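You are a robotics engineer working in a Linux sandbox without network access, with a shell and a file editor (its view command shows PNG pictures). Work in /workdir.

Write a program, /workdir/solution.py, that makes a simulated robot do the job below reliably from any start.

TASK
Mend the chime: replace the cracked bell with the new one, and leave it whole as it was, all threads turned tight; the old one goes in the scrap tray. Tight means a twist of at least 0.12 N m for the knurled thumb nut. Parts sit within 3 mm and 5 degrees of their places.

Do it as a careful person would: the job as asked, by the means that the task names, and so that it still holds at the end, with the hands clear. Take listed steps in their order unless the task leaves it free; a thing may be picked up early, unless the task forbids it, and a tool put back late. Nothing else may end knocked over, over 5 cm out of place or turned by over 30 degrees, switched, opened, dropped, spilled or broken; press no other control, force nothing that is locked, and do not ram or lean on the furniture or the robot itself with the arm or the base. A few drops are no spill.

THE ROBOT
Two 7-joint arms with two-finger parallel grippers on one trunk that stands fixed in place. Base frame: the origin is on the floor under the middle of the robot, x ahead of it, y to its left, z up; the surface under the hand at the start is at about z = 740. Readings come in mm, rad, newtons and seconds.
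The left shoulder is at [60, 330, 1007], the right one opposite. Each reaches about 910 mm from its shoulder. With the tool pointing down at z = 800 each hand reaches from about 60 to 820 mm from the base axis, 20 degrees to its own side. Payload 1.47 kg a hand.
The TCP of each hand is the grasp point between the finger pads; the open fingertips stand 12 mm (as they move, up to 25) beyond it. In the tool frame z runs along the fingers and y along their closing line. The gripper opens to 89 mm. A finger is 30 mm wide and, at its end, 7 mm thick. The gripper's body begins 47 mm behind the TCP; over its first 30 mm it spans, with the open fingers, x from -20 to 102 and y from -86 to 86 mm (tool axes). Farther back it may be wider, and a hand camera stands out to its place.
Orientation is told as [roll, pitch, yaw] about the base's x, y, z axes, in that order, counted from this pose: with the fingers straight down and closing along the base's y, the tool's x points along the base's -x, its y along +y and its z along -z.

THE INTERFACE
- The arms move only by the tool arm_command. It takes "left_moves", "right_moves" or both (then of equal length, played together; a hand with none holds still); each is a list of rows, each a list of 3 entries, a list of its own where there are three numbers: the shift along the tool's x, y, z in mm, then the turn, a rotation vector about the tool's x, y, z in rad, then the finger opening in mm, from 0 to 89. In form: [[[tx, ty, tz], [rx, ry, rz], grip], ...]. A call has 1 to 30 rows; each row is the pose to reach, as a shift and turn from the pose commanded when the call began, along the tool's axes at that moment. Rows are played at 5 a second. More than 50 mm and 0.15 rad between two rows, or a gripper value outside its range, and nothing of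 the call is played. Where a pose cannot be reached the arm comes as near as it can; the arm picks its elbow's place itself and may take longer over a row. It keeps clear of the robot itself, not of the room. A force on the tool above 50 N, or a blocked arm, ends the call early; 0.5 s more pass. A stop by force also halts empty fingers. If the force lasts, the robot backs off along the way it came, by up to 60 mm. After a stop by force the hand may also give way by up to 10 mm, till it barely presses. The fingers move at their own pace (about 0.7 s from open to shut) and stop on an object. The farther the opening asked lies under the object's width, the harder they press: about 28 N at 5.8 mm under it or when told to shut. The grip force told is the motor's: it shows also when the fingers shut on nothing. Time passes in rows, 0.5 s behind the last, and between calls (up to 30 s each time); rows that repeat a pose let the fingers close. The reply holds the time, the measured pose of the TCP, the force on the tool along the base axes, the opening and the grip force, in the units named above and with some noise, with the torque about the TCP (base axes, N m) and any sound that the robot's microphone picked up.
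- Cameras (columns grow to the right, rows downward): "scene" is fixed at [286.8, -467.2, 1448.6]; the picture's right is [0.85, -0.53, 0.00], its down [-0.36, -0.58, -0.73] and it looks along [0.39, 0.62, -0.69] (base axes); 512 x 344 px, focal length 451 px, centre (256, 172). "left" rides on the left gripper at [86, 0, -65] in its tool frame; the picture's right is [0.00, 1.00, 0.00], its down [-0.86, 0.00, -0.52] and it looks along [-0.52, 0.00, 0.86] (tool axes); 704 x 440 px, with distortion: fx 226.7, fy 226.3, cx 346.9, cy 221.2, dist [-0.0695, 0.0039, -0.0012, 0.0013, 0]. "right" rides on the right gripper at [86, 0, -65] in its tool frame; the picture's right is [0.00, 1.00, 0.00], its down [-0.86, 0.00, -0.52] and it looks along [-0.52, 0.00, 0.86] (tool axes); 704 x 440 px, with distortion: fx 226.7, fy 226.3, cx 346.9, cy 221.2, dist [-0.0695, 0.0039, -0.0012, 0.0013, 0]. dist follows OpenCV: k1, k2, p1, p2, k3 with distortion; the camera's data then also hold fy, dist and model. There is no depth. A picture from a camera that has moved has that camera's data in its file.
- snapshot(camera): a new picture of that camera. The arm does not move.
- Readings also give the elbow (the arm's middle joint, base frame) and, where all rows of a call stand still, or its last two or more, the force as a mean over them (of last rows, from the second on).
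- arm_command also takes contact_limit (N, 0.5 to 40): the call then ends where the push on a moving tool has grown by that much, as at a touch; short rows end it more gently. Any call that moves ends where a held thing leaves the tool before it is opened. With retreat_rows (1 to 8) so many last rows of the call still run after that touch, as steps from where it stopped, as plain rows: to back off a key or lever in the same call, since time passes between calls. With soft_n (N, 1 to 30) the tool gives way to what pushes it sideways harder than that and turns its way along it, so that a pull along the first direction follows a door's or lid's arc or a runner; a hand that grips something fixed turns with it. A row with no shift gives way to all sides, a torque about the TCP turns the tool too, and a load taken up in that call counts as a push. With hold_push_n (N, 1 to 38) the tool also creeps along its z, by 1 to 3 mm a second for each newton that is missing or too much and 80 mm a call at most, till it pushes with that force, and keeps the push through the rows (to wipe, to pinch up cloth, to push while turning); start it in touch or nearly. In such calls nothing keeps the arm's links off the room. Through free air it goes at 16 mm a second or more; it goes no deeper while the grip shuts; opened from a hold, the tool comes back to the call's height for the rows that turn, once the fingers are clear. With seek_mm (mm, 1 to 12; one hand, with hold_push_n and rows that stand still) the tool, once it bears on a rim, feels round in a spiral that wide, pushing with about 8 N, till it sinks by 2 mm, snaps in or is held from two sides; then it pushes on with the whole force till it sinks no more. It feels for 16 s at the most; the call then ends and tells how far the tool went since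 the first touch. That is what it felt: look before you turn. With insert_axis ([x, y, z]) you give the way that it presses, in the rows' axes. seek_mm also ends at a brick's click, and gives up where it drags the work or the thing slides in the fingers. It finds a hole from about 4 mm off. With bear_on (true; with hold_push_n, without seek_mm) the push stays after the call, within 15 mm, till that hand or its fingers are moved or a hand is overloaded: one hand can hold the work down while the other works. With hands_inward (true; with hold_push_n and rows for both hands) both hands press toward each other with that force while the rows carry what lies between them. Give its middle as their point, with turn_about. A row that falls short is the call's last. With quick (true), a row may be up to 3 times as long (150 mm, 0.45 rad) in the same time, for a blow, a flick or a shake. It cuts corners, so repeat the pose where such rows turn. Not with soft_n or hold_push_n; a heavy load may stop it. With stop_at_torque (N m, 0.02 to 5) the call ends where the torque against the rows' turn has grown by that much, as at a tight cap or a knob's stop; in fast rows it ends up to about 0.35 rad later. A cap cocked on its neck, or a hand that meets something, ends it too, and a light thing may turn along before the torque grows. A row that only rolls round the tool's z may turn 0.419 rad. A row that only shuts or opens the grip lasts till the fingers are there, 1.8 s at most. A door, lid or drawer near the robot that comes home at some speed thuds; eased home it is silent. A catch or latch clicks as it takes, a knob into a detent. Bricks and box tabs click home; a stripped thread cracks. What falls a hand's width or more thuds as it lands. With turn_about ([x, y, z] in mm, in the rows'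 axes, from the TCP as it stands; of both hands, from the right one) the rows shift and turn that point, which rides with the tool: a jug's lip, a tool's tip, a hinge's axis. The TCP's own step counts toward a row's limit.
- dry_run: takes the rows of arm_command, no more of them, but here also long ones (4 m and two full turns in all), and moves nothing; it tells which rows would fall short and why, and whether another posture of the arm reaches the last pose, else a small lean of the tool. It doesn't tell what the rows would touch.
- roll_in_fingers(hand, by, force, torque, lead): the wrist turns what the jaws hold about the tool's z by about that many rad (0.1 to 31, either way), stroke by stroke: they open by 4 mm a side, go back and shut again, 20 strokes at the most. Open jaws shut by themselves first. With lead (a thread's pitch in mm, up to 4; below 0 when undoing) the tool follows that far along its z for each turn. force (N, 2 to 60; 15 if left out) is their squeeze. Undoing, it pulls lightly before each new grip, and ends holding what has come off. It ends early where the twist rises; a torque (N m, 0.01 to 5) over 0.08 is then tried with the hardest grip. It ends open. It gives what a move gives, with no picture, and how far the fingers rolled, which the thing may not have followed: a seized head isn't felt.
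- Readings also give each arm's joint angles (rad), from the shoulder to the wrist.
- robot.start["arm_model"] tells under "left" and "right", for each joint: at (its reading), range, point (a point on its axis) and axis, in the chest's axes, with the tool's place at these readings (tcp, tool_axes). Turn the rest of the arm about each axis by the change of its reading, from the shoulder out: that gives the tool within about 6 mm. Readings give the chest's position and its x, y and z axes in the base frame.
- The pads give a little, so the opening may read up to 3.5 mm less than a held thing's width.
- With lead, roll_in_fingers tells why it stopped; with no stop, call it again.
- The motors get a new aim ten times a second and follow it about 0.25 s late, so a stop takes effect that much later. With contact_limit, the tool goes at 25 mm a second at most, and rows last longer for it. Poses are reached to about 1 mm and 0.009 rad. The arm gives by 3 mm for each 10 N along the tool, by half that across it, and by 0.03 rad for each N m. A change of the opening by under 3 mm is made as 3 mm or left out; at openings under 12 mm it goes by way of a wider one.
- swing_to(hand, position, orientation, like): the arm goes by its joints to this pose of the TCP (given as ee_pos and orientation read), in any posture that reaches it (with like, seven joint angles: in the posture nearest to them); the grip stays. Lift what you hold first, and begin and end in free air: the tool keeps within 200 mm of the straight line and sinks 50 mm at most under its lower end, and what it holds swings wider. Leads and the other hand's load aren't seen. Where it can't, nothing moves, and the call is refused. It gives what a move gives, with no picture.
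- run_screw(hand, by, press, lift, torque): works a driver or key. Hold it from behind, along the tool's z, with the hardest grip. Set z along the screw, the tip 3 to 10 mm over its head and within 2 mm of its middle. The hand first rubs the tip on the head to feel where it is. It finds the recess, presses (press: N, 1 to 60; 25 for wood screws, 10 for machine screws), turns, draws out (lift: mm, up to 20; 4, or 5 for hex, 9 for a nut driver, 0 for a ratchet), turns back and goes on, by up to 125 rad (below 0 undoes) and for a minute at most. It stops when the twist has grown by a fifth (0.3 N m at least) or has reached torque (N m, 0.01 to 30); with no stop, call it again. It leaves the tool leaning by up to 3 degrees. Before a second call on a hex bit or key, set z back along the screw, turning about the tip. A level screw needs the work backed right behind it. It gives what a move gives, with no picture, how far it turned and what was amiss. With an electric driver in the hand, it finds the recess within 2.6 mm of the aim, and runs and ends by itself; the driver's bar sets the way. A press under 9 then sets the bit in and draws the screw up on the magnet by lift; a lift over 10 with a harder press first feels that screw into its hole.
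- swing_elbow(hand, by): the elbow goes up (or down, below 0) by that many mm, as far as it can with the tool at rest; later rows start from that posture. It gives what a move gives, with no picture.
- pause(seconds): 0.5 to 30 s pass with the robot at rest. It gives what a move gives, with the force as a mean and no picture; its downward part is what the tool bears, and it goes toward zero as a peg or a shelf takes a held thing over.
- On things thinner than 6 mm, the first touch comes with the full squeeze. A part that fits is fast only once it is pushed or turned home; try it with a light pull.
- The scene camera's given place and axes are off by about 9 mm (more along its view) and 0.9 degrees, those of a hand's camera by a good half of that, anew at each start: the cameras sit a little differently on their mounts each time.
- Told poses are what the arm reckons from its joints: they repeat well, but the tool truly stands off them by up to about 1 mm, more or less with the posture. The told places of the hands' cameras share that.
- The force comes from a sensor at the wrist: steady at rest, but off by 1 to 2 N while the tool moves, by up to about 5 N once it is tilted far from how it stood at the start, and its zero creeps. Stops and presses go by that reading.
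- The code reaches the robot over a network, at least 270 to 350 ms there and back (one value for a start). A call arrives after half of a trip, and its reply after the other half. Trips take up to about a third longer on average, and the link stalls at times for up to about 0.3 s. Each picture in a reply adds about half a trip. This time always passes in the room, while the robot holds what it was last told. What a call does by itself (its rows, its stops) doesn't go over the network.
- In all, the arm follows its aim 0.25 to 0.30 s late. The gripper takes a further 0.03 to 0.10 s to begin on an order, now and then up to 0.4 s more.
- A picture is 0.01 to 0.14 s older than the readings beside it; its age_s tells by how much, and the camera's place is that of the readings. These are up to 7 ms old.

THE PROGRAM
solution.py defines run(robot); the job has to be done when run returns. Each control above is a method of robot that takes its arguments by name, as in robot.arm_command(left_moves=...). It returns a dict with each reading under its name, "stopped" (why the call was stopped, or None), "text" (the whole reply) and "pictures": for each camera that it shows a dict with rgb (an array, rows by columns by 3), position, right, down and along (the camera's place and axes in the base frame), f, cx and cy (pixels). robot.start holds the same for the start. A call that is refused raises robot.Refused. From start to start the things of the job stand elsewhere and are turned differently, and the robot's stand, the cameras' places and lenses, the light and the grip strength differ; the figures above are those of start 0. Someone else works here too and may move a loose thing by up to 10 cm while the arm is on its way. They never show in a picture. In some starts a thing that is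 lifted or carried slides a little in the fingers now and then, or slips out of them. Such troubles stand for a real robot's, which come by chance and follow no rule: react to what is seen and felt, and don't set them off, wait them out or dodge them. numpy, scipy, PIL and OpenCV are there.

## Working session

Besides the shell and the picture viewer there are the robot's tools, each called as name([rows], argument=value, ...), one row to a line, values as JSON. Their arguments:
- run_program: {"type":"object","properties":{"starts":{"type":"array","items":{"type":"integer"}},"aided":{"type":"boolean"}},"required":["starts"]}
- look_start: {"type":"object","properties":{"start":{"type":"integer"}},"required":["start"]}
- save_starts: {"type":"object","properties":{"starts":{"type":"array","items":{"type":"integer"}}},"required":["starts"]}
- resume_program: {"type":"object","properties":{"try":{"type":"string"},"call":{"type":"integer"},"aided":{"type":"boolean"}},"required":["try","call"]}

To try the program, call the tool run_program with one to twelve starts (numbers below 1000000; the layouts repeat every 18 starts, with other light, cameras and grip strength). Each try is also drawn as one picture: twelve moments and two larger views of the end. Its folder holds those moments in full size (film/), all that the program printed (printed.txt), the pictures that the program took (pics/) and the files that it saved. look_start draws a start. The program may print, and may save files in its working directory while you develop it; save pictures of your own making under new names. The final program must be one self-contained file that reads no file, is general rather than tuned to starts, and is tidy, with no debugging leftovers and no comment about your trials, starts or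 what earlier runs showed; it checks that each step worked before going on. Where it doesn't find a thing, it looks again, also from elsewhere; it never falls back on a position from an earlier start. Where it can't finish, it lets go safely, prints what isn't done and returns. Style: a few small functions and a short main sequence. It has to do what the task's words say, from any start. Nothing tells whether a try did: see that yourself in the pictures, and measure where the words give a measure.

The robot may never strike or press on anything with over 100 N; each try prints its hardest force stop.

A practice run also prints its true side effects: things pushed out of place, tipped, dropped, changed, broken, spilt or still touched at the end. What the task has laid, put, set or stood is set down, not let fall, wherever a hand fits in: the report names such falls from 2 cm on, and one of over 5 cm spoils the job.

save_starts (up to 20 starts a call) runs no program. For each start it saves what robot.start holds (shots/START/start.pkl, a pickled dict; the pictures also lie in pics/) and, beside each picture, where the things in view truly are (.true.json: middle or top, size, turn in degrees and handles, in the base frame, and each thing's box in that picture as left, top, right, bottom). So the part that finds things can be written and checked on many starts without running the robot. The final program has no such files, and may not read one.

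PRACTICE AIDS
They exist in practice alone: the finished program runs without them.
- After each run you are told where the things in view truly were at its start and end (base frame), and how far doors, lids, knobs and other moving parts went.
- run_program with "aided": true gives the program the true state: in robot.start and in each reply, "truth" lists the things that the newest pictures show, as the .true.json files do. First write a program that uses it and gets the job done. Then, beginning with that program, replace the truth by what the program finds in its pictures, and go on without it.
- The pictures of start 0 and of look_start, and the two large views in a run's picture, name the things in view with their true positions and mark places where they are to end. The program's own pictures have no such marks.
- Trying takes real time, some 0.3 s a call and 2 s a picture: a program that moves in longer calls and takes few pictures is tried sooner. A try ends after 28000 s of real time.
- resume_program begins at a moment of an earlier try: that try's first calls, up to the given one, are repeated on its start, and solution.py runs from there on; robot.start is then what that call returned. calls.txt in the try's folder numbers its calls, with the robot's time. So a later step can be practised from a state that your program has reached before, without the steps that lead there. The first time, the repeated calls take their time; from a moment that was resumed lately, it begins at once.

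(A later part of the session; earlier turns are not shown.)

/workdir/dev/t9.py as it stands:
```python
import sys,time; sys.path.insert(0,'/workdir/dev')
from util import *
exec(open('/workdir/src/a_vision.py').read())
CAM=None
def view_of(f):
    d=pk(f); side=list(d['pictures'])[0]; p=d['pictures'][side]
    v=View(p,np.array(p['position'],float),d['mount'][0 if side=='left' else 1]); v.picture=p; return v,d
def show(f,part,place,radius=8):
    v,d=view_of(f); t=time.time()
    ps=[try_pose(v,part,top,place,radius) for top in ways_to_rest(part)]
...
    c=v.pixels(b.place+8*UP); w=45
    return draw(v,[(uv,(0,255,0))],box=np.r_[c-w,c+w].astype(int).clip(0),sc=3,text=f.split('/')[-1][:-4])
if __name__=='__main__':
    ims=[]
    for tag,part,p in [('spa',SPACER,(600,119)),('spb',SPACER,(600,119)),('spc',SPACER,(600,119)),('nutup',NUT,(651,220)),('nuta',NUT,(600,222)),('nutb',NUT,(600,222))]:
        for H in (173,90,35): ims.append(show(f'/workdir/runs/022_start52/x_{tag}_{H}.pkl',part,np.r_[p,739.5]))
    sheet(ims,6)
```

```bash
cd /workdir; cat src/b_hand.py
```

```text
# ---------------------------------------------------------------- moving

NO_LEAN = np.zeros(3)


def fingertips(opening):
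    """The point between the fingertips at that opening, from the TCP in the hand's axes."""
    return -np.interp(opening, [0, 12, 26, 48, 55, 70, 89], [24.5, 25.2, 25.1, 23.2, 22.1, 18.6, 12.3]) * UP


class Hand:
    """One arm. Its axes are the base's when it points down at yaw 0; moves lead its working point."""

    def __init__(self, robot, side):
        self.robot, self.side, self.sign = robot, side, 1 if side == "left" else -1
        self.shoulder = np.add(robot.start["arm_model"][side]["point"][1], robot.start["chest position"])
        self.point, self.opening, self.lean = fingertips(20), 89, NO_LEAN
        self.load = self.grip = self.held_at = None
        self.follow(robot.start)
        picture = robot.start["pictures"][side]
        self.camera, self.mount = (picture["position"] - self.tcp) @ camera_axes(picture), np.zeros(6)

    def read(self, name):
        return np.array(self.reply[f"{self.side}_{name}"], float)

    def measured(self):
        return self.read("ee_pos"), Rotation.from_euler("xyz", self.read("orientation")).as_matrix()

    @property
    def place(self):
        return self.tcp + self.axes @ self.point

    def follow(self, reply):
        """Go on from where the reply says the hand is; the last joint tells the yaw's whole turns."""
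        self.reply = reply
        self.tcp, self.axes = self.measured()
        about = bearing(self.tcp - self.shoulder) + self.sign * (self.read("joint angles")[6] + np.pi)
        unstretched = self.stretch(self.place, self.lean).T @ self.axes
        _, _, z, w = Rotation.from_matrix(unstretched).as_quat()
        self.yaw = about + (2 * np.arctan2(z, w) - about + np.pi) % (2 * np.pi) - np.pi
        self.leaning = Rotation.from_matrix(unstretched @ turn(-self.yaw * UP)).as_rotvec()

    def easy_yaw(self, place, extra=0.0):
        """The yaw over place that is extra rad from the near end of the wrist's range."""
        return bearing(place - self.shoulder) + self.sign * (0.45 + extra)

    def slack(self, place, back=UP):
        """How much farther than place the arm could reach with its wrist in the direction back from there."""
        wrist = place + 272 * back - self.shoulder
        return 648.8 - np.hypot(span(wrist) - 75.9, wrist[..., 2])

    def stretch(self, place, lean):
        """The outward tilt of the fingers that the reach demands."""
        angle = np.clip((5 - self.slack(place, turn(lean) @ UP)) / 255, 0, 0.45)
        return turn(angle * level(bearing(place - self.shoulder) - np.pi / 2))

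    def move(self, place=None, yaw=None, opening=None, lean=None, step=32, **limits):
        """Go in a straight line; lean is a rotation vector after the yaw. False if the contact limit ended it."""
        self.opening = self.opening if opening is None else opening
        self.lean = self.lean if lean is None else lean
        first = np.r_[self.place, self.leaning, self.yaw]
        last = np.r_[self.place if place is None else place, self.lean, self.yaw if yaw is None else yaw]
        way, twist = np.linalg.norm(last[:3] - first[:3]), np.linalg.norm(last[3:] - first[3:])
        path = np.linspace(first, last, int(way / step + twist / 0.13) + 2)
        path, size, to_tool = np.r_[path[1:], [last]], 20 if twist > 2.8 else 30, [-1, 1, -1]
        for k in range(0, len(path), size):
            rows = []
            for pose in path[k:k + size]:
                place, lean, yaw = pose[:3], pose[3:6], pose[6]
                axes = self.stretch(place, lean) @ turn(lean) @ turn(yaw * UP)
                tcp = place - axes @ self.point
                rows.append([((tcp - self.tcp) @ self.axes * to_tool).tolist(),
                             (Rotation.from_matrix(self.axes.T @ axes).as_rotvec() * to_tool).tolist(), self.opening])
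            self.reply = self.robot.arm_command(**{f"{self.side}_moves": rows}, **limits)
            stopped = self.reply["stopped"]
            if stopped or np.linalg.norm(self.read("ee_pos") - tcp) > 8:
                self.follow(self.reply)
                if stopped and "as much as was asked" in stopped:
                    return False
                raise Mishap(stopped or f"the {self.side} hand did not get to its place")
            self.tcp, self.axes, self.leaning, self.yaw = tcp, axes, lean, yaw
        return True

    def to_height(self, z, **how):
        return self.move(np.r_[self.place[:2], z], **how)

    def settle(self, place, tries=5):
        """Go to place and take out what the readings show to be left of the sideways error."""
        self.move(place)
        for _ in range(tries):
            tcp, axes = self.measured()
            error = place - tcp - axes @ self.point
            if span(error) < 0.3:
                break
            self.move(self.place + 0.8 * error)

    def swing(self, place):
        """Rise, then go to place by the joints, ending with the elbow straight up."""
        if self.place[2] < 960:
            self.to_height(970, step=25)
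        yaw, self.lean = self.easy_yaw(place), NO_LEAN
        joints = [-self.sign * bearing(place - self.shoulder), 0.3, 0, 1.4, 0, 1.45, -2.7]
        self.follow(self.robot.swing_to(hand=self.side, position=(place - turn(yaw * UP) @ self.point).tolist(),
                                        orientation=[0, 0, yaw], like=joints))

    def feel_for_hole(self):
        rows = [[[0, 0, 0], [0, 0, 0], self.opening]] * 2
        self.follow(self.robot.arm_command(**{f"{self.side}_moves": rows}, hold_push_n=4, seek_mm=2))

    def look(self):
        self.reply = self.robot.pause(seconds=0.5)
        picture = self.robot.snapshot(camera=self.side)["pictures"][self.side]
        return View(picture, self.read("ee_pos") + camera_axes(picture) @ self.camera, self.mount)

    def holds(self):
        return -4 < self.read("width") - self.grip < 2.5 and self.read("gripper_force") > 5

    def shut_on(self, part, grip, place):
        """Grip the part, which is grip wide between the fingers; its place becomes the working point."""
        self.grip = grip
        self.move(opening=0)
        if not self.holds():
            self.move(opening=part.width + 16)
            raise Mishap(f"the fingers missed the {part.name}")
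        tcp, axes = self.measured()
        self.load, self.point = part, (place - tcp) @ axes * [1, 0, 1]

    def release(self):
        self.move(opening=float(min(self.read("width") + 12, 89)))
        self.load, self.point = None, self.point * UP

    def roll(self, **how):
        self.follow(self.robot.roll_in_fingers(hand=self.side, force=15, **how))
        return self.reply["text"]

    def load_pose(self, view):
        """Where the held part lies in the hand's axes, by a free fit and by one at its known height in the hand."""
        part, (tcp, axes) = self.load, self.measured()
        solids, place = [part.top[0], part.body], tcp + axes @ self.point

        def between_fingers(rim):
            return np.abs((rim - tcp) @ axes[:, 1]) < 0.4 * part.width

        return [found._replace(place=(found.place - tcp) @ axes) for found in (
            fit([view], solids, place, [3, 3, 3], tilt=0.1, keep=between_fingers),
            fit([view], solids, place, [3, 3, 0], keep=between_fingers))]

    def note_hold(self):
        self.held_at = self.load_pose(self.look())[1].place
        self.point[0] = (self.point[0] + self.held_at[0]) / 2

    def check_hold(self, view):
        free, known = self.load_pose(view)
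        if not self.holds() or known.match < 0.5 or span(known.place - self.held_at) > 0.7 or free.tilt > 12:
            raise Mishap(f"the {self.load.name} has slid in the fingers")
```

```bash
cd /workdir; cat src/c_job.py; cat src/z_dev.py; cat mk.sh exp.sh exp2.sh
```

```text
# ---------------------------------------------------------------- the job

LOOKOUTS = np.array([[600, 120, 1025], [520, -80, 1025], [500, 220, 1025]])
RIGHT_HOME = np.array([560, -520, 1035])
# Shifts from the stand.
LEFT_HOME = [-100, 220, 295]
PARKING = [-70, 130, 0]
MIDWAY = [-115, -70, 0]
MEETING = [-85, -230, 240]
ROUNDS = [([-60, 60, 0], 0), ([-80, -110, 0], 0), ([0, 0, 0], 1.6), ([0, 0, 0], 3.2), ([0, 0, 0], 4.8)]
CLEAR = ROD_TOP + 13


class Job:
    def __init__(self, robot):
        self.left, self.right = Hand(robot, "left"), Hand(robot, "right")
        self.setbacks = Mishap, robot.Refused
        self.stand = self.tray = None
        self.stacked = [OLD_BELL, SPACER, SMALL_BELL, COLLET, NUT]
        self.places, self.tried = {}, []

    def solids(self):
        return [part.body + part.seat * UP for part in self.stacked[::-1]] + STAND

    def hover(self, hand, place, height=CLEAR, extra=0.0, opening=None):
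        """Rise above the rod's top, cross over to place, and take that height above the table."""
        if hand.place[2] < self.stand[2] + CLEAR - 3:
            hand.to_height(self.stand[2] + CLEAR, step=25)
        hand.move(np.r_[place[:2], self.stand[2] + height], hand.easy_yaw(place, extra), opening, NO_LEAN)

    def withdraw(self, hand):
        hand.swing(RIGHT_HOME if hand is self.right else self.stand + LEFT_HOME)

    # Finding things

    def calibrate(self, hand, views, shift, stations, spread):
        """Look at the stand from several (height, turn) stations; fit its place and the camera's mount."""
        place = self.stand
        for height, extra in stations:
            self.hover(hand, place + shift, height, extra, opening=89)
            views.append(hand.look())
            found = fit(views, self.solids(), place, spread, mount=4, reaches=(12, 9, 6, 4, 3, 2))
            place = found.place
        if found.match < 0.65:
            raise Mishap("the views of the stand do not agree")
        self.stand, hand.mount = found.place, found.mount

    def find_stand(self):
        hand, solids = self.left, self.solids()
        table = 740 if self.stand is None else self.stand[2]
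        for lookout in LOOKOUTS:
            hand.swing(lookout)
            view = hand.look()
            fits = [fit([view], solids, scan(view, solids, np.r_[blob[:2], table], 40), [10, 10, 0])
                    for blob in blobs(view, lookout, table + np.array([30, 55, 80]), "yellow", 66)]
            if fits and (best := max(fits, key=lambda found: found.match)).match > 0.5:
                self.stand = best.place
                return view
        raise Mishap("the stand is not to be seen")

    def survey(self):
        """Find the stand and its height, calibrate the left camera on it, and note the tray and the new bell."""
        hand = self.left
        views = [self.find_stand()]
        self.calibrate(hand, views, 0, [(230, 0), (190, 4.7), (180, 3.1), (180, 1.6), (ROD_TOP, 0)], [10, 10, 5])
        hand.move(self.stand + (ROD_TOP + 20) * UP)
        hand.move(opening=15)
        if hand.to_height(self.stand[2] + ROD_TOP - 15, step=0.7, contact_limit=2):
            raise Mishap("the nut is not where it was seen")
        found = fit(views, self.solids(), np.r_[self.stand[:2], hand.place[2] - ROD_TOP], [3, 3, 0], mount=4)
        self.stand, hand.mount = found.place, found.mount
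        self.tray = tray_in(views[0], self.stand)
        self.places[NEW_BELL] = self.pick_out(views[0], NEW_BELL)

    def over_stand(self, opening=None):
        """The view from above the rod, after following the stand if it has been moved."""
        for _ in range(4):
            self.hover(self.left, self.stand, opening=opening)
            view = self.left.look()
            found = fit([view], self.solids(), self.stand, [3, 3, 0])
            if found.match < 0.6:
                self.find_stand()
            elif span(found.place - self.stand) > 1:
                self.stand = found.place
            else:
                return view
        raise Mishap("the stand does not keep its place")

    def over_tray(self):
        for _ in range(4):
            self.tray = self.search(self.tray, lambda view: tray_in(view, self.stand))
            if self.tray is not None and span(self.tray - self.left.place) < 10:
                return
        raise Mishap("the scrap tray is not to be seen")

    def is_free(self, place, part):
        """Whether the part could lie there: within reach, and not where something else is known to be."""
        return max(hand.slack(place) for hand in (self.left, self.right)) > -105 and span(place - self.stand) > 45 and all(
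            other is part or at is None or span(place - at) > (other.width + part.width) / 2 - 8
            for other, at in self.places.items())

    def pick_out(self, view, part):
        """The likeliest place of the part on the table, if the view shows one; vain tries count against a place."""
        best, least = None, 0.55
        for blob in blobs(view, self.stand, [self.stand[2] + 0.6 * part.height], part.cue, part.width):
            if self.is_free(blob, part):
                place, _, score = sight(view, part, np.r_[blob[:2], self.stand[2]], 10)
                score -= 0.2 * sum(span(place - tried) < 15 for tried in self.tried)
                if score > least:
                    best, least = place, score
        return best

    def search(self, last, seen_in):
        """Look from above the last known place, then from all round the stand, until seen_in finds its thing."""
        hand = self.left
        stations = [(self.stand + shift, 260, extra) for shift, extra in ROUNDS]
        if last is not None and hand.slack(last + CLEAR * UP) > -60:
            stations.insert(0, (last, CLEAR, 0))
        for place, height, extra in stations:
            self.hover(hand, place, height, extra)
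            if (found := seen_in(hand.look())) is not None:
                return found
        return None

    def locate(self, part):
        """The place of a part on the table; if it is nowhere to be seen, the next try feels for it on the rod."""
        place = self.search(self.places.get(part), lambda view: self.pick_out(view, part))
        if place is None:
            self.stacked.append(part)
            self.tried.clear()
            raise Mishap(f"the {part.name} is not to be seen")
        self.places[part] = place
        return place

    # Taking

    def grasp_yaw(self, hand, part, place, top):
        """The turn of the wrist that keeps the gripper off the stack and the fingers over bare table."""
        cells, cues = hand.look().chart(place, place[2])

        def cost(extra):
            axes = turn(hand.easy_yaw(place, extra) * UP)
            ahead, aside, _ = (self.stand - place) @ axes
            gap = np.hypot(max(ahead - 35, -115 - ahead, 0), max(abs(aside) - 86, 0))
            pads = [axes @ [x, y * (part.width / 2 + 17), 0] for x in (-14, 0, 14) for y in (-1, 1)]
            blocked = sum(not cues["bare"][tuple(np.int32(pad[:2] / CELL + len(cells) / 2))] for pad in pads)
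            return max(45 - gap, 0) + 2 * blocked + abs(extra) + 12 * abs(axes[:, 1] @ top)

        squared = (hand.sign * (bearing(top) - hand.easy_yaw(place)) + 0.2) % (np.pi / 2)
        return min(np.arange(0, 5.7, 0.2) - 0.2 if top[2] else np.arange(squared, 5.7, np.pi / 2) - 0.2, key=cost)

    def lower_to(self, hand, part, place, height):
        """Lower the open fingers beside the part until their lowest corner is at that height above place."""
        dip = np.abs(hand.axes[2, :2]) @ [15, part.width / 2 + 15]
        if not hand.move(place + (height + dip * (dip > 1)) * UP, step=5, contact_limit=6):
            raise Mishap(f"the hand met something at the {part.name}")

    def descend(self, hand, part, place, top):
        """Come down to just above a part, seeing on the way that it is still there and how it rests."""
        off_middle = not top[2] or span(place - self.stand) < 74
        hand.point = fingertips(part.width) + [10 * off_middle, 0, 0]
        self.hover(hand, place, opening=part.width + 16)
        self.hover(hand, place, extra=self.grasp_yaw(hand, part, place, top))
        for height in (90, 35):
            self.lower_to(hand, part, place, height)
            place, top, score = sight(hand.look(), part, place, 8)
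            if score < 0.42:
                raise Mishap(f"the {part.name} is no longer there")
        return place, top

    def pick_up(self, hand, part, place):
        """Take a part from the table, and tell the direction of its top."""
        self.tried.append(place)
        place, top = self.descend(hand, part, place, UP)
        if not top[2]:
            place, top = self.descend(hand, part, place, top)
        self.lower_to(hand, part, place, 10 if top[2] < 0 else 1)
        place, _, score = try_pose(hand.look(), part, top, place, 8)
        if score < 0.35:
            raise Mishap(f"the {part.name} is no longer there")
        hand.settle(np.r_[place[:2], hand.place[2]], tries=2)
        by_ends = abs(hand.axes[:, 1] @ top) > 0.7
        hand.shut_on(part, NUT_HUB if part is NUT and top[2] < 0 else part.height if by_ends else part.width, place)
        self.tried.clear()
        return top

    def relay(self, part, place):
        """Let the nearer hand put a part where the left one reaches it straight from above."""
        hand = max(self.left, self.right, key=lambda hand: hand.slack(place))
        if hand is self.right:
            self.withdraw(self.left)
            if not hand.mount.any():
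                self.calibrate(hand, [], [-90, -40, 0], [(260, 0), (180, 0), (180, 1)], [0, 0, 0])
        self.pick_up(hand, part, place)
        self.let_go()

    def turn_over(self, part):
        """Pass a part that lay upside down to the right hand, which takes it by its top and stands it."""
        left, right, meeting = self.left, self.right, self.stand + MEETING
        underside, quarter = meeting + [0, part.height, 0], np.array([np.pi / 2, 0, 0])
        left.swing(self.stand + [-105, -20, MEETING[2]])
        left.move(meeting, np.pi, lean=-quarter)
        right.point = fingertips(part.width) - (1 if part.hollow else 6.5) * UP
        try:
            right.move(underside - [0, 60, 0], -np.pi / 2, part.width + 16, quarter)
            if not right.move(underside, step=5, contact_limit=6):
                raise Mishap("the hands met")
            right.shut_on(part, part.width, underside)
            left.release()
        finally:
            left.move(meeting + [0, 50, 0])
        self.withdraw(left)
        self.let_go()

    def fetch(self, part):
        """Take a part from the table, after bringing it into reach and righting it if need be."""
        hand = self.left
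        for _ in range(5):
            place = self.locate(part)
            if hand.slack(place + 40 * UP) < 10:
                self.relay(part, place)
                continue
            top = self.pick_up(hand, part, place)
            if top[2] > 0 or part is OLD_BELL:
                del self.places[part]
                return hand.note_hold()
            if top[2]:
                self.turn_over(part)
            else:
                self.park(hand, MIDWAY, tip=1.15 if hand.grip == part.width else 0)
        raise Mishap(f"the {part.name} does not come to stand upright")

    def lift_off(self, part):
        """Take the top part off the rod; if it is not there, the next try looks for it on the table."""
        hand = self.left
        hand.point = fingertips(part.width)
        self.over_stand(opening=part.width + 16)
        seat = self.stand + part.seat * UP
        self.stacked.pop()
        self.lower_to(hand, part, seat, 1)
        hand.settle(seat + UP, tries=2)
        hand.shut_on(part, part.width, seat)
        if part is NUT:
            self.unscrew()
        hand.note_hold()
        hand.to_height(self.stand[2] + CLEAR, step=8)

    def unscrew(self):
        hand = self.left
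        hand.release()
        if not any("come off" in hand.roll(by=-31, lead=-1) for _ in range(6)):
            raise Mishap("the nut does not come off")
        hand.shut_on(NUT, NUT.width, hand.place)

    def take(self, part):
        self.lift_off(part) if part in self.stacked[-1:] else self.fetch(part)

    # Putting

    def set_down(self, hand, place, tip=0.0):
        """Lower the held part until it bears; tip leans the hand over first, to stand a part that lay on its side."""
        part = hand.load
        hand.move(place + (40 if tip else 20) * UP, lean=tip * level(hand.yaw + np.pi / 2))
        if hand.to_height(place[2] - 8, step=1.2, contact_limit=3):
            raise Mishap(f"the {part.name} found nothing to stand on")
        hand.release()
        hand.to_height(place[2] + 45)
        self.places[part] = place
        if sight(hand.look(), part, place, 15).score < 0.42:
            raise Mishap(f"the {part.name} is not where it was put")

    def park(self, hand, shift=PARKING, tip=0.0):
        """Put the held part on bare table near that shift from the stand, well back from the table's edge."""
        wish = self.stand + shift
        self.hover(hand, wish)
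        cells, cues = hand.look().chart(wish, wish[2])
        room = distance_transform_edt(cues["bare"]) * CELL - hand.load.width / 2
        cramped = np.maximum(30 + 20 * tip - room, 0) + np.maximum(135 - span(cells - self.stand), 0)
        cost = span((cells - wish) * [1.5, 1, 0]) + 10 * cramped + 1000 * (self.left.slack(cells + 40 * UP) < 20)
        spot = cells.reshape(-1, 3)[np.argmin(cost)]
        self.hover(hand, spot, extra=2.7 if tip else 0)
        self.set_down(hand, spot, tip)

    def thread_on(self, part):
        """Feel the held part onto the rod and lower it until it bears."""
        hand = self.left
        hand.check_hold(self.over_stand())
        entry = self.stand + (ROD_TOP - part.hollow) * UP
        hand.settle(entry + 3 * UP, tries=3)
        hand.check_hold(hand.look())
        if not hand.to_height(entry[2] - 4.5, step=0.6, contact_limit=2.5):
            hand.feel_for_hole()
        if hand.place[2] > entry[2] - 3.5:
            raise Mishap(f"the {part.name} does not go over the rod")
        seat = self.stand[2] + part.seat + (6.5 if part is NUT else 0)
        for _ in range(4):
            if hand.place[2] < seat + 1.5:
                self.stacked.append(part)
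                return hand.release()
            hand.to_height(seat - 5, step=2, contact_limit=3, soft_n=1.5)
            hand.follow(hand.reply)
        raise Mishap(f"the {part.name} does not come down to its seat")

    def tighten(self):
        hand = self.left
        for _ in range(6):
            hand.settle(np.r_[self.stand[:2], max(hand.place[2] - 1, self.stand[2] + NUT.seat + 1)], tries=2)
            if "rose to the torque" in hand.roll(by=31, lead=1, torque=0.2):
                return
        raise Mishap("the nut does not get tight")

    def check_seated(self, part):
        view, seat = self.over_stand(opening=part.width + 16), self.stand + part.seat * UP
        found = fit([view], [part.body], seat, [0.3, 0.3, 3], tilt=0.05, reaches=(4, 3, 2, 2))
        if found.match < 0.5 or abs(found.place[2] - seat[2]) > 2:
            raise Mishap(f"the {part.name} does not sit in its place")

    # Steps

    def take_off(self, part):
        self.take(part)
        self.park(self.left)

    def scrap(self, part):
        """Lay the part in the tray, unless it has slipped into it."""
        if part not in self.stacked:
            self.over_tray()
            if sight(self.left.look(), part, self.tray, 40).score > 0.7:
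                self.places[part] = self.tray
                return
        self.take(part)
        self.over_tray()
        self.set_down(self.left, self.tray)

    def put_on(self, part):
        self.take(part)
        self.thread_on(part)
        if part is NUT:
            self.tighten()
        self.check_seated(part)

    def let_go(self):
        """Put whatever is still held on the table, and note where a lost part was last felt."""
        for hand, shift in ((self.right, MIDWAY), (self.left, PARKING)):
            if hand.load and hand.holds():
                self.park(hand, shift)
            elif hand.load:
                self.places[hand.load], hand.load = np.r_[hand.place[:2], self.stand[2]], None
            if hand is self.right and span(hand.place - RIGHT_HOME) > 20:
                self.withdraw(hand)

    def insist(self, step, *arguments):
        for tries_left in range(9, -1, -1):
            try:
                self.let_go()
                return step(*arguments)
            except self.setbacks:
                if not tries_left:
                    raise


def run(robot):
    job = Job(robot)
    try:
        job.insist(job.survey)
        for part in (NUT, COLLET, SMALL_BELL, SPACER):
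            job.insist(job.take_off, part)
        job.insist(job.scrap, OLD_BELL)
        for part in (NEW_BELL, SPACER, SMALL_BELL, COLLET, NUT):
            job.insist(job.put_on, part)
    except job.setbacks as reason:
        print(f"The chime is not mended: {reason}.")
    job.withdraw(job.left)


# ---- development wrapper (not part of the final program)
import pickle as _pk, traceback as _tb, sys as _sys
_log = open('log.txt', 'w', buffering=1); _S = dict(t=0, n=0, call=0, last=None, hands=[])
np.set_printoptions(precision=2, suppress=True, linewidth=200)
def _say(*a): print(f"[{_S['call']}|{_S['t']:.0f}]", *a, file=_log)
def _where(): return '>'.join(f.name for f in _tb.extract_stack() if f.name not in ('run', 'call', 'wrap', '_where', 'insist', '<module>', '<lambda>', '<genexpr>', '__init__') and 'solution' in f.filename)
class _Proxy:
    def __init__(s, r): s.r, s.start, s.Refused = r, r.start, r.Refused
    def __getattr__(s, name):
        def call(**kw):
            r = getattr(s.r, name)(**kw); _S['call'] += 1
            if name == 'snapshot':
                _S['n'] += 1; _pk.dump(dict(r, reading=_S['last'], mount=[h.mount for h in _S['hands']], point=[h.point for h in _S['hands']]), open(f"s{_S['n']:03d}_{(['x', 'x'] + _where().split('>'))[-2]}.pkl", 'wb')); _say('pic', _S['n'], _where(), *[f"{t['name'][:9]}{[round(c) for c in t['centre']]}t{t['tilt']}" for t in r.get('truth', []) if 'centre' in t and t['centre'][2] < 770 and 'tray' not in t['name'] and t['centre'][1] > -330])
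                return r
            _S['t'], _S['last'] = r['time'], {k: v for k, v in r.items() if k != 'pictures'}
            side = 'right' if 'right_moves' in kw or kw.get('hand') == 'right' else 'left'
            extra = [l.replace("; the commanded pose now lies on the row's line, as far along as the tool got", '').replace('the force on the tool changed by as much as was asked', 'touch') for l in r['text'].split('\n') if not l.startswith(('left_', 'right_', 'chest', 'time', 'left joints', 'right joints'))]
            F = np.array(r[side+'_wrist_force'])
            if name != 'pause' or extra: _say('mv', side[0], _where(), np.array(r[side+'_ee_pos']), np.array(r[side+'_orientation']), 'F', F, 'w', r[side+'_width'], 'gf', r[side+'_gripper_force'], 'el', round(r[side+'_elbow'][1]), *extra)
            return r
        return call
_mi = Mishap.__init__
def _minit(s, *a): _mi(s, *a); _say('MISHAP', _where(), *a); print(f"[{_S['call']}|{_S['t']:.0f}] mishap:", *a)
Mishap.__init__ = _minit
_fit = fit
def fit(views, solids, place, spread, *a, **k):
    o = _fit(views, solids, place, spread, *a, **k)
    if not _S.get('quiet'): _say('fit', _where().rsplit('>', 1)[0], o.place, 'd', o.place-place, f'tilt {o.tilt:.1f} m {o.match:.2f}', f"c {o.contrast:.2f}", *([o.mount*[1,1,1,57,57,57]] if k.get('mount') else []))
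    return o
_lp = Hand.load_pose
def _load_pose(s, view):
    o = _lp(s, view); _say('HOLD', s.load.name, 'point', s.point, *[f'{f.place} t{f.tilt:.1f} m{f.match:.2f}' for f in o]); return o
Hand.load_pose = _load_pose
_ji = Job.__init__
def _jinit(s, r): _ji(s, r); _S['hands'] = s.left, s.right
Job.__init__ = _jinit
_sight = sight
def sight(*a):
    _S['quiet'] = True; o = _sight(*a); _S['quiet'] = False; _say('sight', _where().rsplit('>', 1)[0], a[1].name, o.place, o.top, f'{o.score:.2f}'); return o
_run = run
def run(robot):
    _run(_Proxy(robot))
#!/bin/bash
# usage: mk.sh [dev]
cd /workdir; cat src/a_vision.py src/b_hand.py src/c_job.py > solution.py
[ "$1" = dev ] && cat src/z_dev.py >> solution.py
python -m py_compile solution.py && wc -l solution.py; rm -rf __pycache__
#!/bin/bash
cd /workdir; cat src/a_vision.py src/b_hand.py src/c_job.py dev/shim.py - > solution.py; python -m py_compile solution.py; rm -rf __pycache__
#!/bin/bash
cd /workdir; cat src/a_vision.py src/b_hand.py src/c_job.py dev/shim.py - src/z_dev.py > solution.py; python -m py_compile solution.py; rm -rf __pycache__
```

```bash
cd /workdir; cat dev/t10.py; echo ------; cat dev/t11.py; echo ------; cat dev/e_recover.py; echo -----; cat dev/shim.py; cat dev/lg.sh; ls runs; ls dev
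```

```text
import sys; sys.path.insert(0,'/workdir/dev')
from t9 import *
from multiprocessing import Pool
NAMES={'new bell':NEW_BELL,'smallest':SMALL_BELL,'collet':COLLET,'thumb nut':NUT,'spacer':SPACER}
def job(f):
    out=[]
    try: v,d=view_of(f)
    except Exception as e: return out
    if 'truth' not in d or not np.any(v.mount): return out
    cam=v.told[0]; rng=np.random.default_rng(len(f)+int(cam[0]))
    things=[t for t in d['truth'] if 'centre' in t]
    tcp=np.array(d['reading'][list(d['pictures'])[0]+'_ee_pos'])
    for t in things:
        for k,part in NAMES.items():
            if k in t['name'] and t['centre'][2]<756 and span(np.array(t['centre'])-tcp)<(20 if tcp[2]<880 else 160):
                place=np.r_[np.array(t['centre'][:2])+rng.uniform(-3,3,2),739.5]
                ps=[try_pose(v,part,top,place,8) for top in ways_to_rest(part)]
                up=ps[0].score; fl=ps[1].score if part.bottom else 0; ly=max([p.score for p in ps if not p.top[2]]+[0])
                b=max(ps,key=lambda p:p.score)
                e=place+60*level(rng.uniform(0,6.3)); neg=-1
                if all(span(np.array(q['centre'])-e)>75 for q in things if q is not t) and span(e-place)>50 and part.width<30:
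                    neg=max(try_pose(v,part,top,e,8).score for top in ways_to_rest(part))
                out.append((f,part.name,t['tilt'],tcp[2]-25-739.5,up,fl,ly,float(span(b.place-np.array(t['centre']))),neg,span(np.array(t['centre'])-tcp)))
    return out
if __name__=='__main__':
    fs=[f for pat in sys.argv[1:] for f in sorted(glob.glob(f'/workdir/runs/{pat}/s[0-9]*.pkl')) if any(k in f for k in ('search','pick_up','grasp_yaw','set_down','descend','look_at'))]
    res=sum(Pool(2).map(job,fs),[]); pickle.dump(res,open('/workdir/v/t10.pkl','wb'))
    for name in [p.name for p in NAMES.values()]:
        for tilt in (0,90,180):
            for lo,hi in ((-10,20),(20,60),(60,120),(120,200),(200,400)):
                r=[x for x in res if x[1]==name and abs(x[2]-tilt)<30 and lo<x[3]<=hi]
                if not r: continue
                a=np.array([x[4:9] for x in r]); k={0:0,180:1,90:2}[tilt]; o=np.delete(a[:,:3],k,1).max(1)
                print(f'{name:14s} tilt {tilt:3d} h {lo:4d} n {len(r):3d} true min/med {a[:,k].min():.2f} {np.median(a[:,k]):.2f} other med/max {np.median(o):.2f} {o.max():.2f} margin min {np.min(a[:,k]-o):.2f} wrong {np.sum(a[:,k]<=o)} err max {a[:,3].max():.1f} neg max {a[:,4].max():.2f}')
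------
import sys; sys.path.insert(0,'/workdir/dev')
from t10 import *
res=pickle.load(open('/workdir/v/t10.pkl','rb')); ims=[]; seen=set()
for x in res:
    k={0:0,180:1,90:2}[int(round(x[2]/90)*90)]; a=np.array(x[4:7])
    if a[k]-np.delete(a,k).max()<float(sys.argv[1]):
        key=(x[0].split('/')[-2],x[1],int(x[3]/30))
        if key in seen: continue
        seen.add(key)
        part=[p for p in NAMES.values() if p.name==x[1]][0]; v,d=view_of(x[0])
        tcp=np.array(d['reading'][list(d['pictures'])[0]+'_ee_pos'])
        t=min([t for t in d['truth'] if x[1] in t['name'] and t['centre'][2]<756],key=lambda t:span(np.array(t['centre'])-tcp))
        print(x[0].split('/')[-2],x[1],round(x[3]),a,round(x[9]),end=' ')
        ims.append(show(x[0],part,np.r_[t['centre'][:2],739.5]))
sheet(ims[:24],6)
------
def run(robot):
    robot = Shim(robot); job = Job(robot); h = job.left; T = 739.46; job.stand = S = np.array([719.11, 89.57, T]); job.stacked = []
    h.mount = np.array([-1.85, 0.93, -2.45, 0.01 / 57, 0.57 / 57, 0.03 / 57]); job.tray = np.array([780, 310, T + 4])
    job.places = {k: np.array([*v, T]) for k, v in {NEW_BELL: (566, -20), SPACER: (602, 257), SMALL_BELL: (607, 164), NUT: (651, 220), COLLET: (649, 281), OLD_BELL: (783, 312)}.items()}
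    job.insist(job.put_on, NEW_BELL)
    def topple(part):
        job.take(part); job.park(h, MIDWAY, tip=1.3); print(tr(robot, part.name[-5:]))
    job.insist(topple, SPACER); job.insist(job.put_on, SPACER); job.insist(job.put_on, SMALL_BELL)
    job.insist(topple, COLLET); job.insist(job.put_on, COLLET)
    job.insist(topple, NUT)
    p, top = job.descend(h, NUT, job.locate(NUT), UP); print(p, top); h.point = fingertips(26) + [10, 0, 0]
    job.hover(h, p, opening=42); h.move(yaw=bearing(top) % np.pi + np.pi * (bearing(top) % np.pi < 1.5)); h.move(p + 35 * UP); h.move(p + UP, step=5); h.shut_on(NUT, 26, p); job.park(h, MIDWAY, tip=1.15)
    print(tr(robot, 'nut'))
    job.insist(job.put_on, NUT); job.withdraw(h)


-----

# ---- experiment shim
import pickle
np.set_printoptions(precision=2, suppress=True, linewidth=200)
class Shim:
    def __init__(s, r):
        s.r, s.Refused = r, r.Refused
        base = pickle.load(open('/workdir/shots/0/start.pkl', 'rb'))
        s.start = dict(r.pause(seconds=0.5)); s.start['arm_model'] = base['arm_model']
        s.start['pictures'] = {k: r.snapshot(camera=k)['pictures'][k] for k in ('left', 'right')}
    def __getattr__(s, n): return getattr(s.r, n)
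def true(robot, name, cam='left'):
    return [(t.get('centre'), t.get('tilt')) for t in robot.snapshot(camera=cam)['truth'] if name in t['name']]
def extra(r): return ' '.join(l for l in r['text'].split('\n') if not l.startswith(('left_', 'right_', 'chest', 'time', 'left joints', 'right joints')))[:170]
def tr(robot, name, tag=None, h=None):
    r = robot.snapshot(camera='left')
    if tag: pickle.dump(dict(r, reading=h.reply, mount=[h.mount], point=[h.point]), open(f'x_{tag}.pkl', 'wb'))
    return [(t['centre'], t['tilt'], t['yaw'], t['foot_top_z']) for t in r['truth'] if name in t['name']]
def st(h, *a): print(*a, 'at', h.place, 'F', h.read('wrist_force'), 'w', h.read('width'), 'J', h.read('joint angles'), 'el', h.read('elbow').round(), extra(h.reply)[:90])
#!/bin/bash
# usage: lg.sh run from to [grep-pattern]
awk -F'[][|]' -v a=$2 -v b=$3 '$2>=a && $2<=b' /workdir/runs/$1/log.txt | grep -E "${4:-.}" | sed -E 's/ hardest press of base, trunk or arm so far: ([0-9]+) N/ HP\1/; s/ stops so far: [0-9]+, the hardest at ([0-9]+) N/ ST\1/; s/(put_on|take_off|scrap)>take>//; s/>(to_height>)?move / /; s/stopped in row ([0-9]+) \([a-z ]+\)/row\1/; s/ +/ /g; s/\[ /[/g; s/; the commanded pose is now the measured one//; s/>_minit//' | cut -c1-${W:-190}
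002_start0
003_start0
004_start0
005_start0
006_start0
007_start0
008_start0
009_start0
010_start0
011_start1
011_start11
011_start2
011_start9
012_start21
013_start19
013_start22
013_start27
013_start29
014_start19
014_start39
014_start44
014_start46
015_start46
016_start44
016_start48
016_start49
016_start50
016_start51
016_start52
016_start53
016_start54
017_start52
018_start52
019_start52
020_start52
021_start52
022_start52
023_start52
024_start52
025_start52
026_start52
027_start52
028_start52
aided1.py
e_recover.py
exp1.txt
kin.py
lg.sh
lib0.py
lib1.py
lib2.py
mont.py
mounts.pkl
prof.pkl
prof2.pkl
shim.py
show.py
t1.py
t10.py
t11.py
t12.py
t13.py
t14.py
t2.py
t3.py
t4.py
t5.py
t6.py
t7.py
t8.py
t9.py
util.py
vis0.py
vis1.py
```

```bash
cd /workdir; cat dev/t9.py; echo -----; cat dev/t12.py; echo -----; cat dev/t13.py; echo ----; cat dev/t14.py; cat dev/show.py; ls runs/028_start52 | head -100 | tr '\n' ' '
```

```text
import sys,time; sys.path.insert(0,'/workdir/dev')
from util import *
exec(open('/workdir/src/a_vision.py').read())
CAM=None
def view_of(f):
    d=pk(f); side=list(d['pictures'])[0]; p=d['pictures'][side]
    v=View(p,np.array(p['position'],float),d['mount'][0 if side=='left' else 1]); v.picture=p; return v,d
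def show(f,part,place,radius=8):
    v,d=view_of(f); t=time.time()
    ps=[try_pose(v,part,top,place,radius) for top in ways_to_rest(part)]
    b=max(ps,key=lambda p:p.score)
    print(f.split('/')[-1],' '.join(f'{p.score:.2f}' for p in ps),'->',b.place,b.top,round(np.degrees(bearing(b.top))),f'{time.time()-t:.2f}s')
    _,uv,_=v.outline([s+b.place for s in resting(part,b.top)])
    c=v.pixels(b.place+8*UP); w=45
    return draw(v,[(uv,(0,255,0))],box=np.r_[c-w,c+w].astype(int).clip(0),sc=3,text=f.split('/')[-1][:-4])
if __name__=='__main__':
    ims=[]
    for tag,part,p in [('spa',SPACER,(600,119)),('spb',SPACER,(600,119)),('spc',SPACER,(600,119)),('nutup',NUT,(651,220)),('nuta',NUT,(600,222)),('nutb',NUT,(600,222))]:
        for H in (173,90,35): ims.append(show(f'/workdir/runs/022_start52/x_{tag}_{H}.pkl',part,np.r_[p,739.5]))
    sheet(ims,6)
-----
from kin import *
def rv(v): return R.from_rotvec(v).as_matrix()
def tips(side,q): p,a,_=fk(side,q); return p-25*a[:,2]
for sx,sy in ((620,40),(670,-10),(720,90)):
  for side,lean,yaw,q0,home in (('left',-np.pi/2,np.pi,[0.5,0.65,0,1.6,1.9,1.2,-0.8],[sx-115,sy-70,985]),('left',-np.pi/2,np.pi,[0.5,0.65,0,1.6,1.9,1.2,-0.8],[sx-100,sy+220,1035]),('right',np.pi/2,-np.pi/2,[-0.4,0.55,0,1.75,1.3,1.85,-2.4],[560,-520,1035])):
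        ax=rv([lean,0,0])@rv([0,0,yaw]); m=np.array([sx-90,sy-230,985.]); tcp=m+ax[:,2]*(32 if side=='left' else 62)
        q,e=ik(side,tcp,ax,np.array(q0,float)); print(side,sx,sy,q,round(e,1),fk(side,q)[2][3].round())
        sg=1 if side=='left' else -1; b=np.arctan2(home[1]-330*sg,home[0]-60)
        qh,e=ik(side,np.array(home)+[0,0,25],rv([0,0,b+0.45*sg]),np.array([-b*sg,0.3,0,1.4,0,1.45,-2.7]))
        print('   ',np.array([tips(side,qh+(q-qh)*t)-m for t in np.linspace(0,1,6)]).round().tolist())
-----
import sys,glob,pickle,numpy as np
for f in sorted(glob.glob('/workdir/runs/024_start52/s0*.pkl'))[5:10]:
    r=pickle.load(open(f,'rb'))['reading']; print(f[-22:],r['left_joint angles'],r['right_joint angles'],r['right_ee_pos'])
----
import sys; sys.path.insert(0,'/workdir/dev')
from t9 import *
ims=[]
for n in (116,118,120,121,122,126,127,128):
    f=glob.glob(f'/workdir/runs/028_start52/s{n}_*.pkl')[0]; v,d=view_of(f); P=np.array([592,24,739.46])
    c=v.pixels(P+8*UP); w=42
    ims.append(draw(v,[],box=np.r_[c-w,c+w].astype(int).clip(0),sc=4,text=str(n)))
    _,uv,_=v.outline([s+P for s in resting(NUT,-UP)])
    ims.append(draw(v,[(uv,(0,255,0))],box=np.r_[c-w,c+w].astype(int).clip(0),sc=4,text=str(n)))
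sheet(ims,4)
import sys, glob, pickle, cv2, numpy as np
# usage: show.py cols scale x0,y0,x1,y1 globs...
cols=int(sys.argv[1]); sc=float(sys.argv[2]); box=[int(v) for v in sys.argv[3].split(',')]
fs=[]
for n in sys.argv[4:]: fs+=sorted(glob.glob(n))
ims=[]
for f in fs:
    if f.endswith('pkl'):
        i=list(pickle.load(open(f,'rb'))['pictures'].values())[0]['rgb'][:,:,::-1].copy()
    else: i=cv2.imread(f)
    if i.shape[1]==704: i=cv2.rotate(i,cv2.ROTATE_180)
    else: i=cv2.resize(i,(704,473))[:440]
    i=cv2.resize(i[box[1]:box[3],box[0]:box[2]],None,fx=sc,fy=sc,interpolation=cv2.INTER_CUBIC)
    cv2.putText(i,'/'.join(f.split('/')[-2:])[:-4][-26:],(3,14),0,0.45,(0,255,255),1); ims.append(i)
while len(ims)%cols: ims.append(ims[0]*0)
cv2.imwrite('/workdir/v/a.png',np.vstack([np.hstack(ims[k:k+cols]) for k in range(0,len(ims),cols)]))
calls.txt film film.png log.txt pics printed.txt s001_x.pkl s002_x.pkl s003_search.pkl s004_grasp_yaw.pkl s005_descend.pkl s006_descend.pkl s007_pick_up.pkl s008_park.pkl s009_set_down.pkl s010_search.pkl s011_grasp_yaw.pkl s012_descend.pkl s013_descend.pkl s014_pick_up.pkl s015_note_hold.pkl s016_over_stand.pkl s017_thread_on.pkl s018_over_stand.pkl s019_search.pkl s020_grasp_yaw.pkl s021_descend.pkl s022_descend.pkl s023_pick_up.pkl s024_note_hold.pkl s025_park.pkl s026_set_down.pkl s027_topple.pkl s028_search.pkl s029_grasp_yaw.pkl s030_descend.pkl s031_descend.pkl s032_grasp_yaw.pkl s033_descend.pkl s034_descend.pkl s035_pick_up.pkl s036_park.pkl s037_set_down.pkl s038_search.pkl s039_grasp_yaw.pkl s040_descend.pkl s041_descend.pkl s042_pick_up.pkl s043_note_hold.pkl s044_over_stand.pkl s045_thread_on.pkl s046_over_stand.pkl s047_search.pkl s048_grasp_yaw.pkl s049_descend.pkl s050_descend.pkl s051_pick_up.pkl s052_note_hold.pkl s053_over_stand.pkl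 s054_thread_on.pkl s055_over_stand.pkl s056_search.pkl s057_grasp_yaw.pkl s058_descend.pkl s059_descend.pkl s060_pick_up.pkl s061_note_hold.pkl s062_park.pkl s063_set_down.pkl s064_search.pkl s065_grasp_yaw.pkl s066_descend.pkl s067_descend.pkl s068_pick_up.pkl s069_note_hold.pkl s070_park.pkl s071_set_down.pkl s072_topple.pkl s073_search.pkl s074_grasp_yaw.pkl s075_descend.pkl s076_descend.pkl s077_grasp_yaw.pkl s078_descend.pkl s079_descend.pkl s080_pick_up.pkl s081_park.pkl s082_set_down.pkl s083_search.pkl s084_grasp_yaw.pkl s085_descend.pkl s086_descend.pkl s087_grasp_yaw.pkl s088_descend.pkl s089_descend.pkl s090_pick_up.pkl s091_park.pkl s092_set_down.pkl s093_search.pkl s094_grasp_yaw.pkl 
```

```bash
cd /workdir; time python dev/t10.py '01[3-6]*' '02[3-8]*'
```

```text
new bell       tilt   0 h  -10 n  23 true min/med 0.59 0.88 other med/max 0.00 0.00 margin min 0.59 wrong 0 err max 4.6 neg max -1.00
new bell       tilt   0 h   20 n  35 true min/med 0.00 0.87 other med/max 0.00 0.00 margin min 0.00 wrong 4 err max 10.9 neg max -1.00
new bell       tilt   0 h   60 n  29 true min/med 0.64 0.90 other med/max 0.00 0.00 margin min 0.64 wrong 0 err max 6.8 neg max -1.00
new bell       tilt   0 h  120 n  48 true min/med 0.77 1.11 other med/max 0.00 0.00 margin min 0.77 wrong 0 err max 2.3 neg max -1.00
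new bell       tilt 180 h  -10 n   7 true min/med 0.98 1.00 other med/max 0.00 0.00 margin min 0.98 wrong 0 err max 1.5 neg max -1.00
new bell       tilt 180 h   20 n   9 true min/med 0.97 1.02 other med/max 0.00 0.00 margin min 0.97 wrong 0 err max 1.5 neg max -1.00
new bell       tilt 180 h   60 n  14 true min/med 0.87 0.99 other med/max 0.00 0.00 margin min 0.87 wrong 0 err max 1.5 neg max -1.00
new bell       tilt 180 h  120 n  28 true min/med 0.82 1.20 other med/max 0.00 0.00 margin min 0.82 wrong 0 err max 4.1 neg max -1.00
new bell       tilt 180 h  200 n   7 true min/med 1.16 1.20 other med/max 1.05 1.07 margin min 0.10 wrong 0 err max 1.7 neg max -1.00
smallest bell  tilt   0 h  -10 n  17 true min/med 0.82 0.90 other med/max 0.00 0.00 margin min 0.82 wrong 0 err max 1.7 neg max -1.00
smallest bell  tilt   0 h   20 n  33 true min/med 0.85 0.99 other med/max 0.00 0.00 margin min 0.85 wrong 0 err max 2.1 neg max -1.00
smallest bell  tilt   0 h   60 n  17 true min/med 0.94 1.04 other med/max 0.00 0.00 margin min 0.94 wrong 0 err max 1.6 neg max -1.00
smallest bell  tilt   0 h  120 n  86 true min/med 0.00 1.12 other med/max 0.00 0.00 margin min 0.00 wrong 1 err max 2.5 neg max -1.00
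smallest bell  tilt   0 h  200 n  14 true min/med 0.93 1.05 other med/max 0.00 0.00 margin min 0.93 wrong 0 err max 1.9 neg max -1.00
collet         tilt   0 h  -10 n  19 true min/med 0.64 0.82 other med/max 0.34 0.46 margin min 0.36 wrong 0 err max 2.0 neg max 0.45
collet         tilt   0 h   20 n  37 true min/med 0.99 1.14 other med/max 0.58 0.70 margin min 0.44 wrong 0 err max 2.1 neg max 0.55
collet         tilt   0 h   60 n  19 true min/med 1.11 1.20 other med/max 0.79 0.85 margin min 0.35 wrong 0 err max 2.0 neg max 0.63
collet         tilt   0 h  120 n 113 true min/med 1.05 1.20 other med/max 0.79 1.00 margin min 0.05 wrong 0 err max 2.1 neg max 0.42
collet         tilt   0 h  200 n  15 true min/med 1.16 1.19 other med/max 0.79 0.99 margin min 0.19 wrong 0 err max 1.4 neg max 0.39
collet         tilt  90 h  -10 n   2 true min/med 0.60 0.65 other med/max 0.00 0.00 margin min 0.60 wrong 0 err max 2.1 neg max 0.44
collet         tilt  90 h   20 n   5 true min/med 0.82 0.84 other med/max 0.00 0.00 margin min 0.82 wrong 0 err max 2.0 neg max 0.51
collet         tilt  90 h   60 n   4 true min/med 0.93 0.95 other med/max 0.00 0.00 margin min 0.93 wrong 0 err max 2.3 neg max 0.39
collet         tilt  90 h  120 n   6 true min/med 0.90 0.97 other med/max 0.00 0.74 margin min 0.26 wrong 0 err max 2.0 neg max 0.27
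collet         tilt 180 h  -10 n   1 true min/med 0.00 0.00 other med/max 0.97 0.97 margin min -0.97 wrong 1 err max 0.4 neg max 0.02
collet         tilt 180 h   20 n   2 true min/med 0.00 0.00 other med/max 1.16 1.18 margin min -1.18 wrong 2 err max 1.7 neg max 0.32
collet         tilt 180 h   60 n   1 true min/med 0.00 0.00 other med/max 1.20 1.20 margin min -1.20 wrong 1 err max 1.1 neg max 0.05
collet         tilt 180 h  120 n   2 true min/med 0.00 0.00 other med/max 1.20 1.20 margin min -1.20 wrong 2 err max 1.5 neg max 0.04
thumb nut      tilt   0 h  -10 n  14 true min/med 0.69 0.84 other med/max 0.45 0.63 margin min 0.13 wrong 0 err max 1.9 neg max 0.47
thumb nut      tilt   0 h   20 n  30 true min/med 0.66 0.86 other med/max 0.62 0.75 margin min -0.03 wrong 1 err max 1.8 neg max 0.52
thumb nut      tilt   0 h   60 n  15 true min/med 1.06 1.16 other med/max 0.93 0.99 margin min 0.07 wrong 0 err max 1.7 neg max 0.27
thumb nut      tilt   0 h  120 n 142 true min/med 0.00 1.20 other med/max 1.04 1.20 margin min -0.43 wrong 6 err max 7.9 neg max 0.34
thumb nut      tilt   0 h  200 n  15 true min/med 1.18 1.20 other med/max 1.20 1.20 margin min -0.02 wrong 10 err max 1.8 neg max 0.24
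thumb nut      tilt  90 h   20 n   2 true min/med 0.47 0.59 other med/max 0.26 0.52 margin min -0.04 wrong 1 err max 7.6 neg max 0.28
thumb nut      tilt  90 h   60 n   1 true min/med 0.53 0.53 other med/max 0.00 0.00 margin min 0.53 wrong 0 err max 1.4 neg max 0.00
thumb nut      tilt  90 h  120 n   2 true min/med 0.65 0.67 other med/max 0.00 0.00 margin min 0.65 wrong 0 err max 1.5 neg max 0.26
thumb nut      tilt 180 h  -10 n   3 true min/med 0.92 0.93 other med/max 0.38 0.39 margin min 0.53 wrong 0 err max 0.8 neg max 0.13
thumb nut      tilt 180 h   20 n   4 true min/med 0.89 0.90 other med/max 0.51 0.84 margin min 0.36 wrong 0 err max 1.6 neg max 0.16
thumb nut      tilt 180 h   60 n   3 true min/med 1.14 1.16 other med/max 0.89 0.91 margin min 0.27 wrong 0 err max 1.4 neg max 0.13
thumb nut      tilt 180 h  120 n  12 true min/med 1.00 1.20 other med/max 1.03 1.20 margin min 0.00 wrong 2 err max 1.8 neg max 0.17
thumb nut      tilt 180 h  200 n   5 true min/med 1.15 1.18 other med/max 1.16 1.20 margin min 0.00 wrong 1 err max 1.3 neg max 0.02
spacer         tilt   0 h  -10 n  14 true min/med 0.94 1.05 other med/max 0.46 0.56 margin min 0.46 wrong 0 err max 1.6 neg max 0.30
spacer         tilt   0 h   20 n  30 true min/med 0.90 1.04 other med/max 0.58 0.74 margin min 0.35 wrong 0 err max 1.8 neg max 0.35
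spacer         tilt   0 h   60 n  14 true min/med 1.00 1.02 other med/max 0.54 0.61 margin min 0.45 wrong 0 err max 1.6 neg max 0.31
spacer         tilt   0 h  120 n  35 true min/med 0.97 1.08 other med/max 0.58 0.78 margin min 0.36 wrong 0 err max 1.7 neg max 0.33
spacer         tilt   0 h  200 n  14 true min/med 1.05 1.08 other med/max 0.54 0.59 margin min 0.48 wrong 0 err max 2.4 neg max 0.01
spacer         tilt  90 h  -10 n   1 true min/med 0.54 0.54 other med/max 0.00 0.00 margin min 0.54 wrong 0 err max 2.5 neg max 0.41
spacer         tilt  90 h   20 n   2 true min/med 0.68 0.72 other med/max 0.00 0.00 margin min 0.68 wrong 0 err max 2.6 neg max 0.37
spacer         tilt  90 h   60 n   2 true min/med 0.71 0.76 other med/max 0.00 0.00 margin min 0.71 wrong 0 err max 2.8 neg max 0.41
spacer         tilt  90 h  120 n   3 true min/med 0.81 0.88 other med/max 0.00 0.00 margin min 0.81 wrong 0 err max 1.8 neg max 0.25
spacer         tilt 180 h  -10 n   1 true min/med 0.00 0.00 other med/max 0.98 0.98 margin min -0.98 wrong 1 err max 0.6 neg max 0.04
spacer         tilt 180 h   20 n   2 true min/med 0.00 0.00 other med/max 0.96 0.97 margin min -0.97 wrong 2 err max 1.5 neg max 0.36
spacer         tilt 180 h   60 n   1 true min/med 0.00 0.00 other med/max 1.08 1.08 margin min -1.08 wrong 1 err max 1.1 neg max 0.03
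spacer         tilt 180 h  120 n   2 true min/med 0.00 0.00 other med/max 1.12 1.16 margin min -1.16 wrong 2 err max 1.5 neg max 0.24
real	0m42.080s
user	1m15.669s
sys	0m3.440s
```

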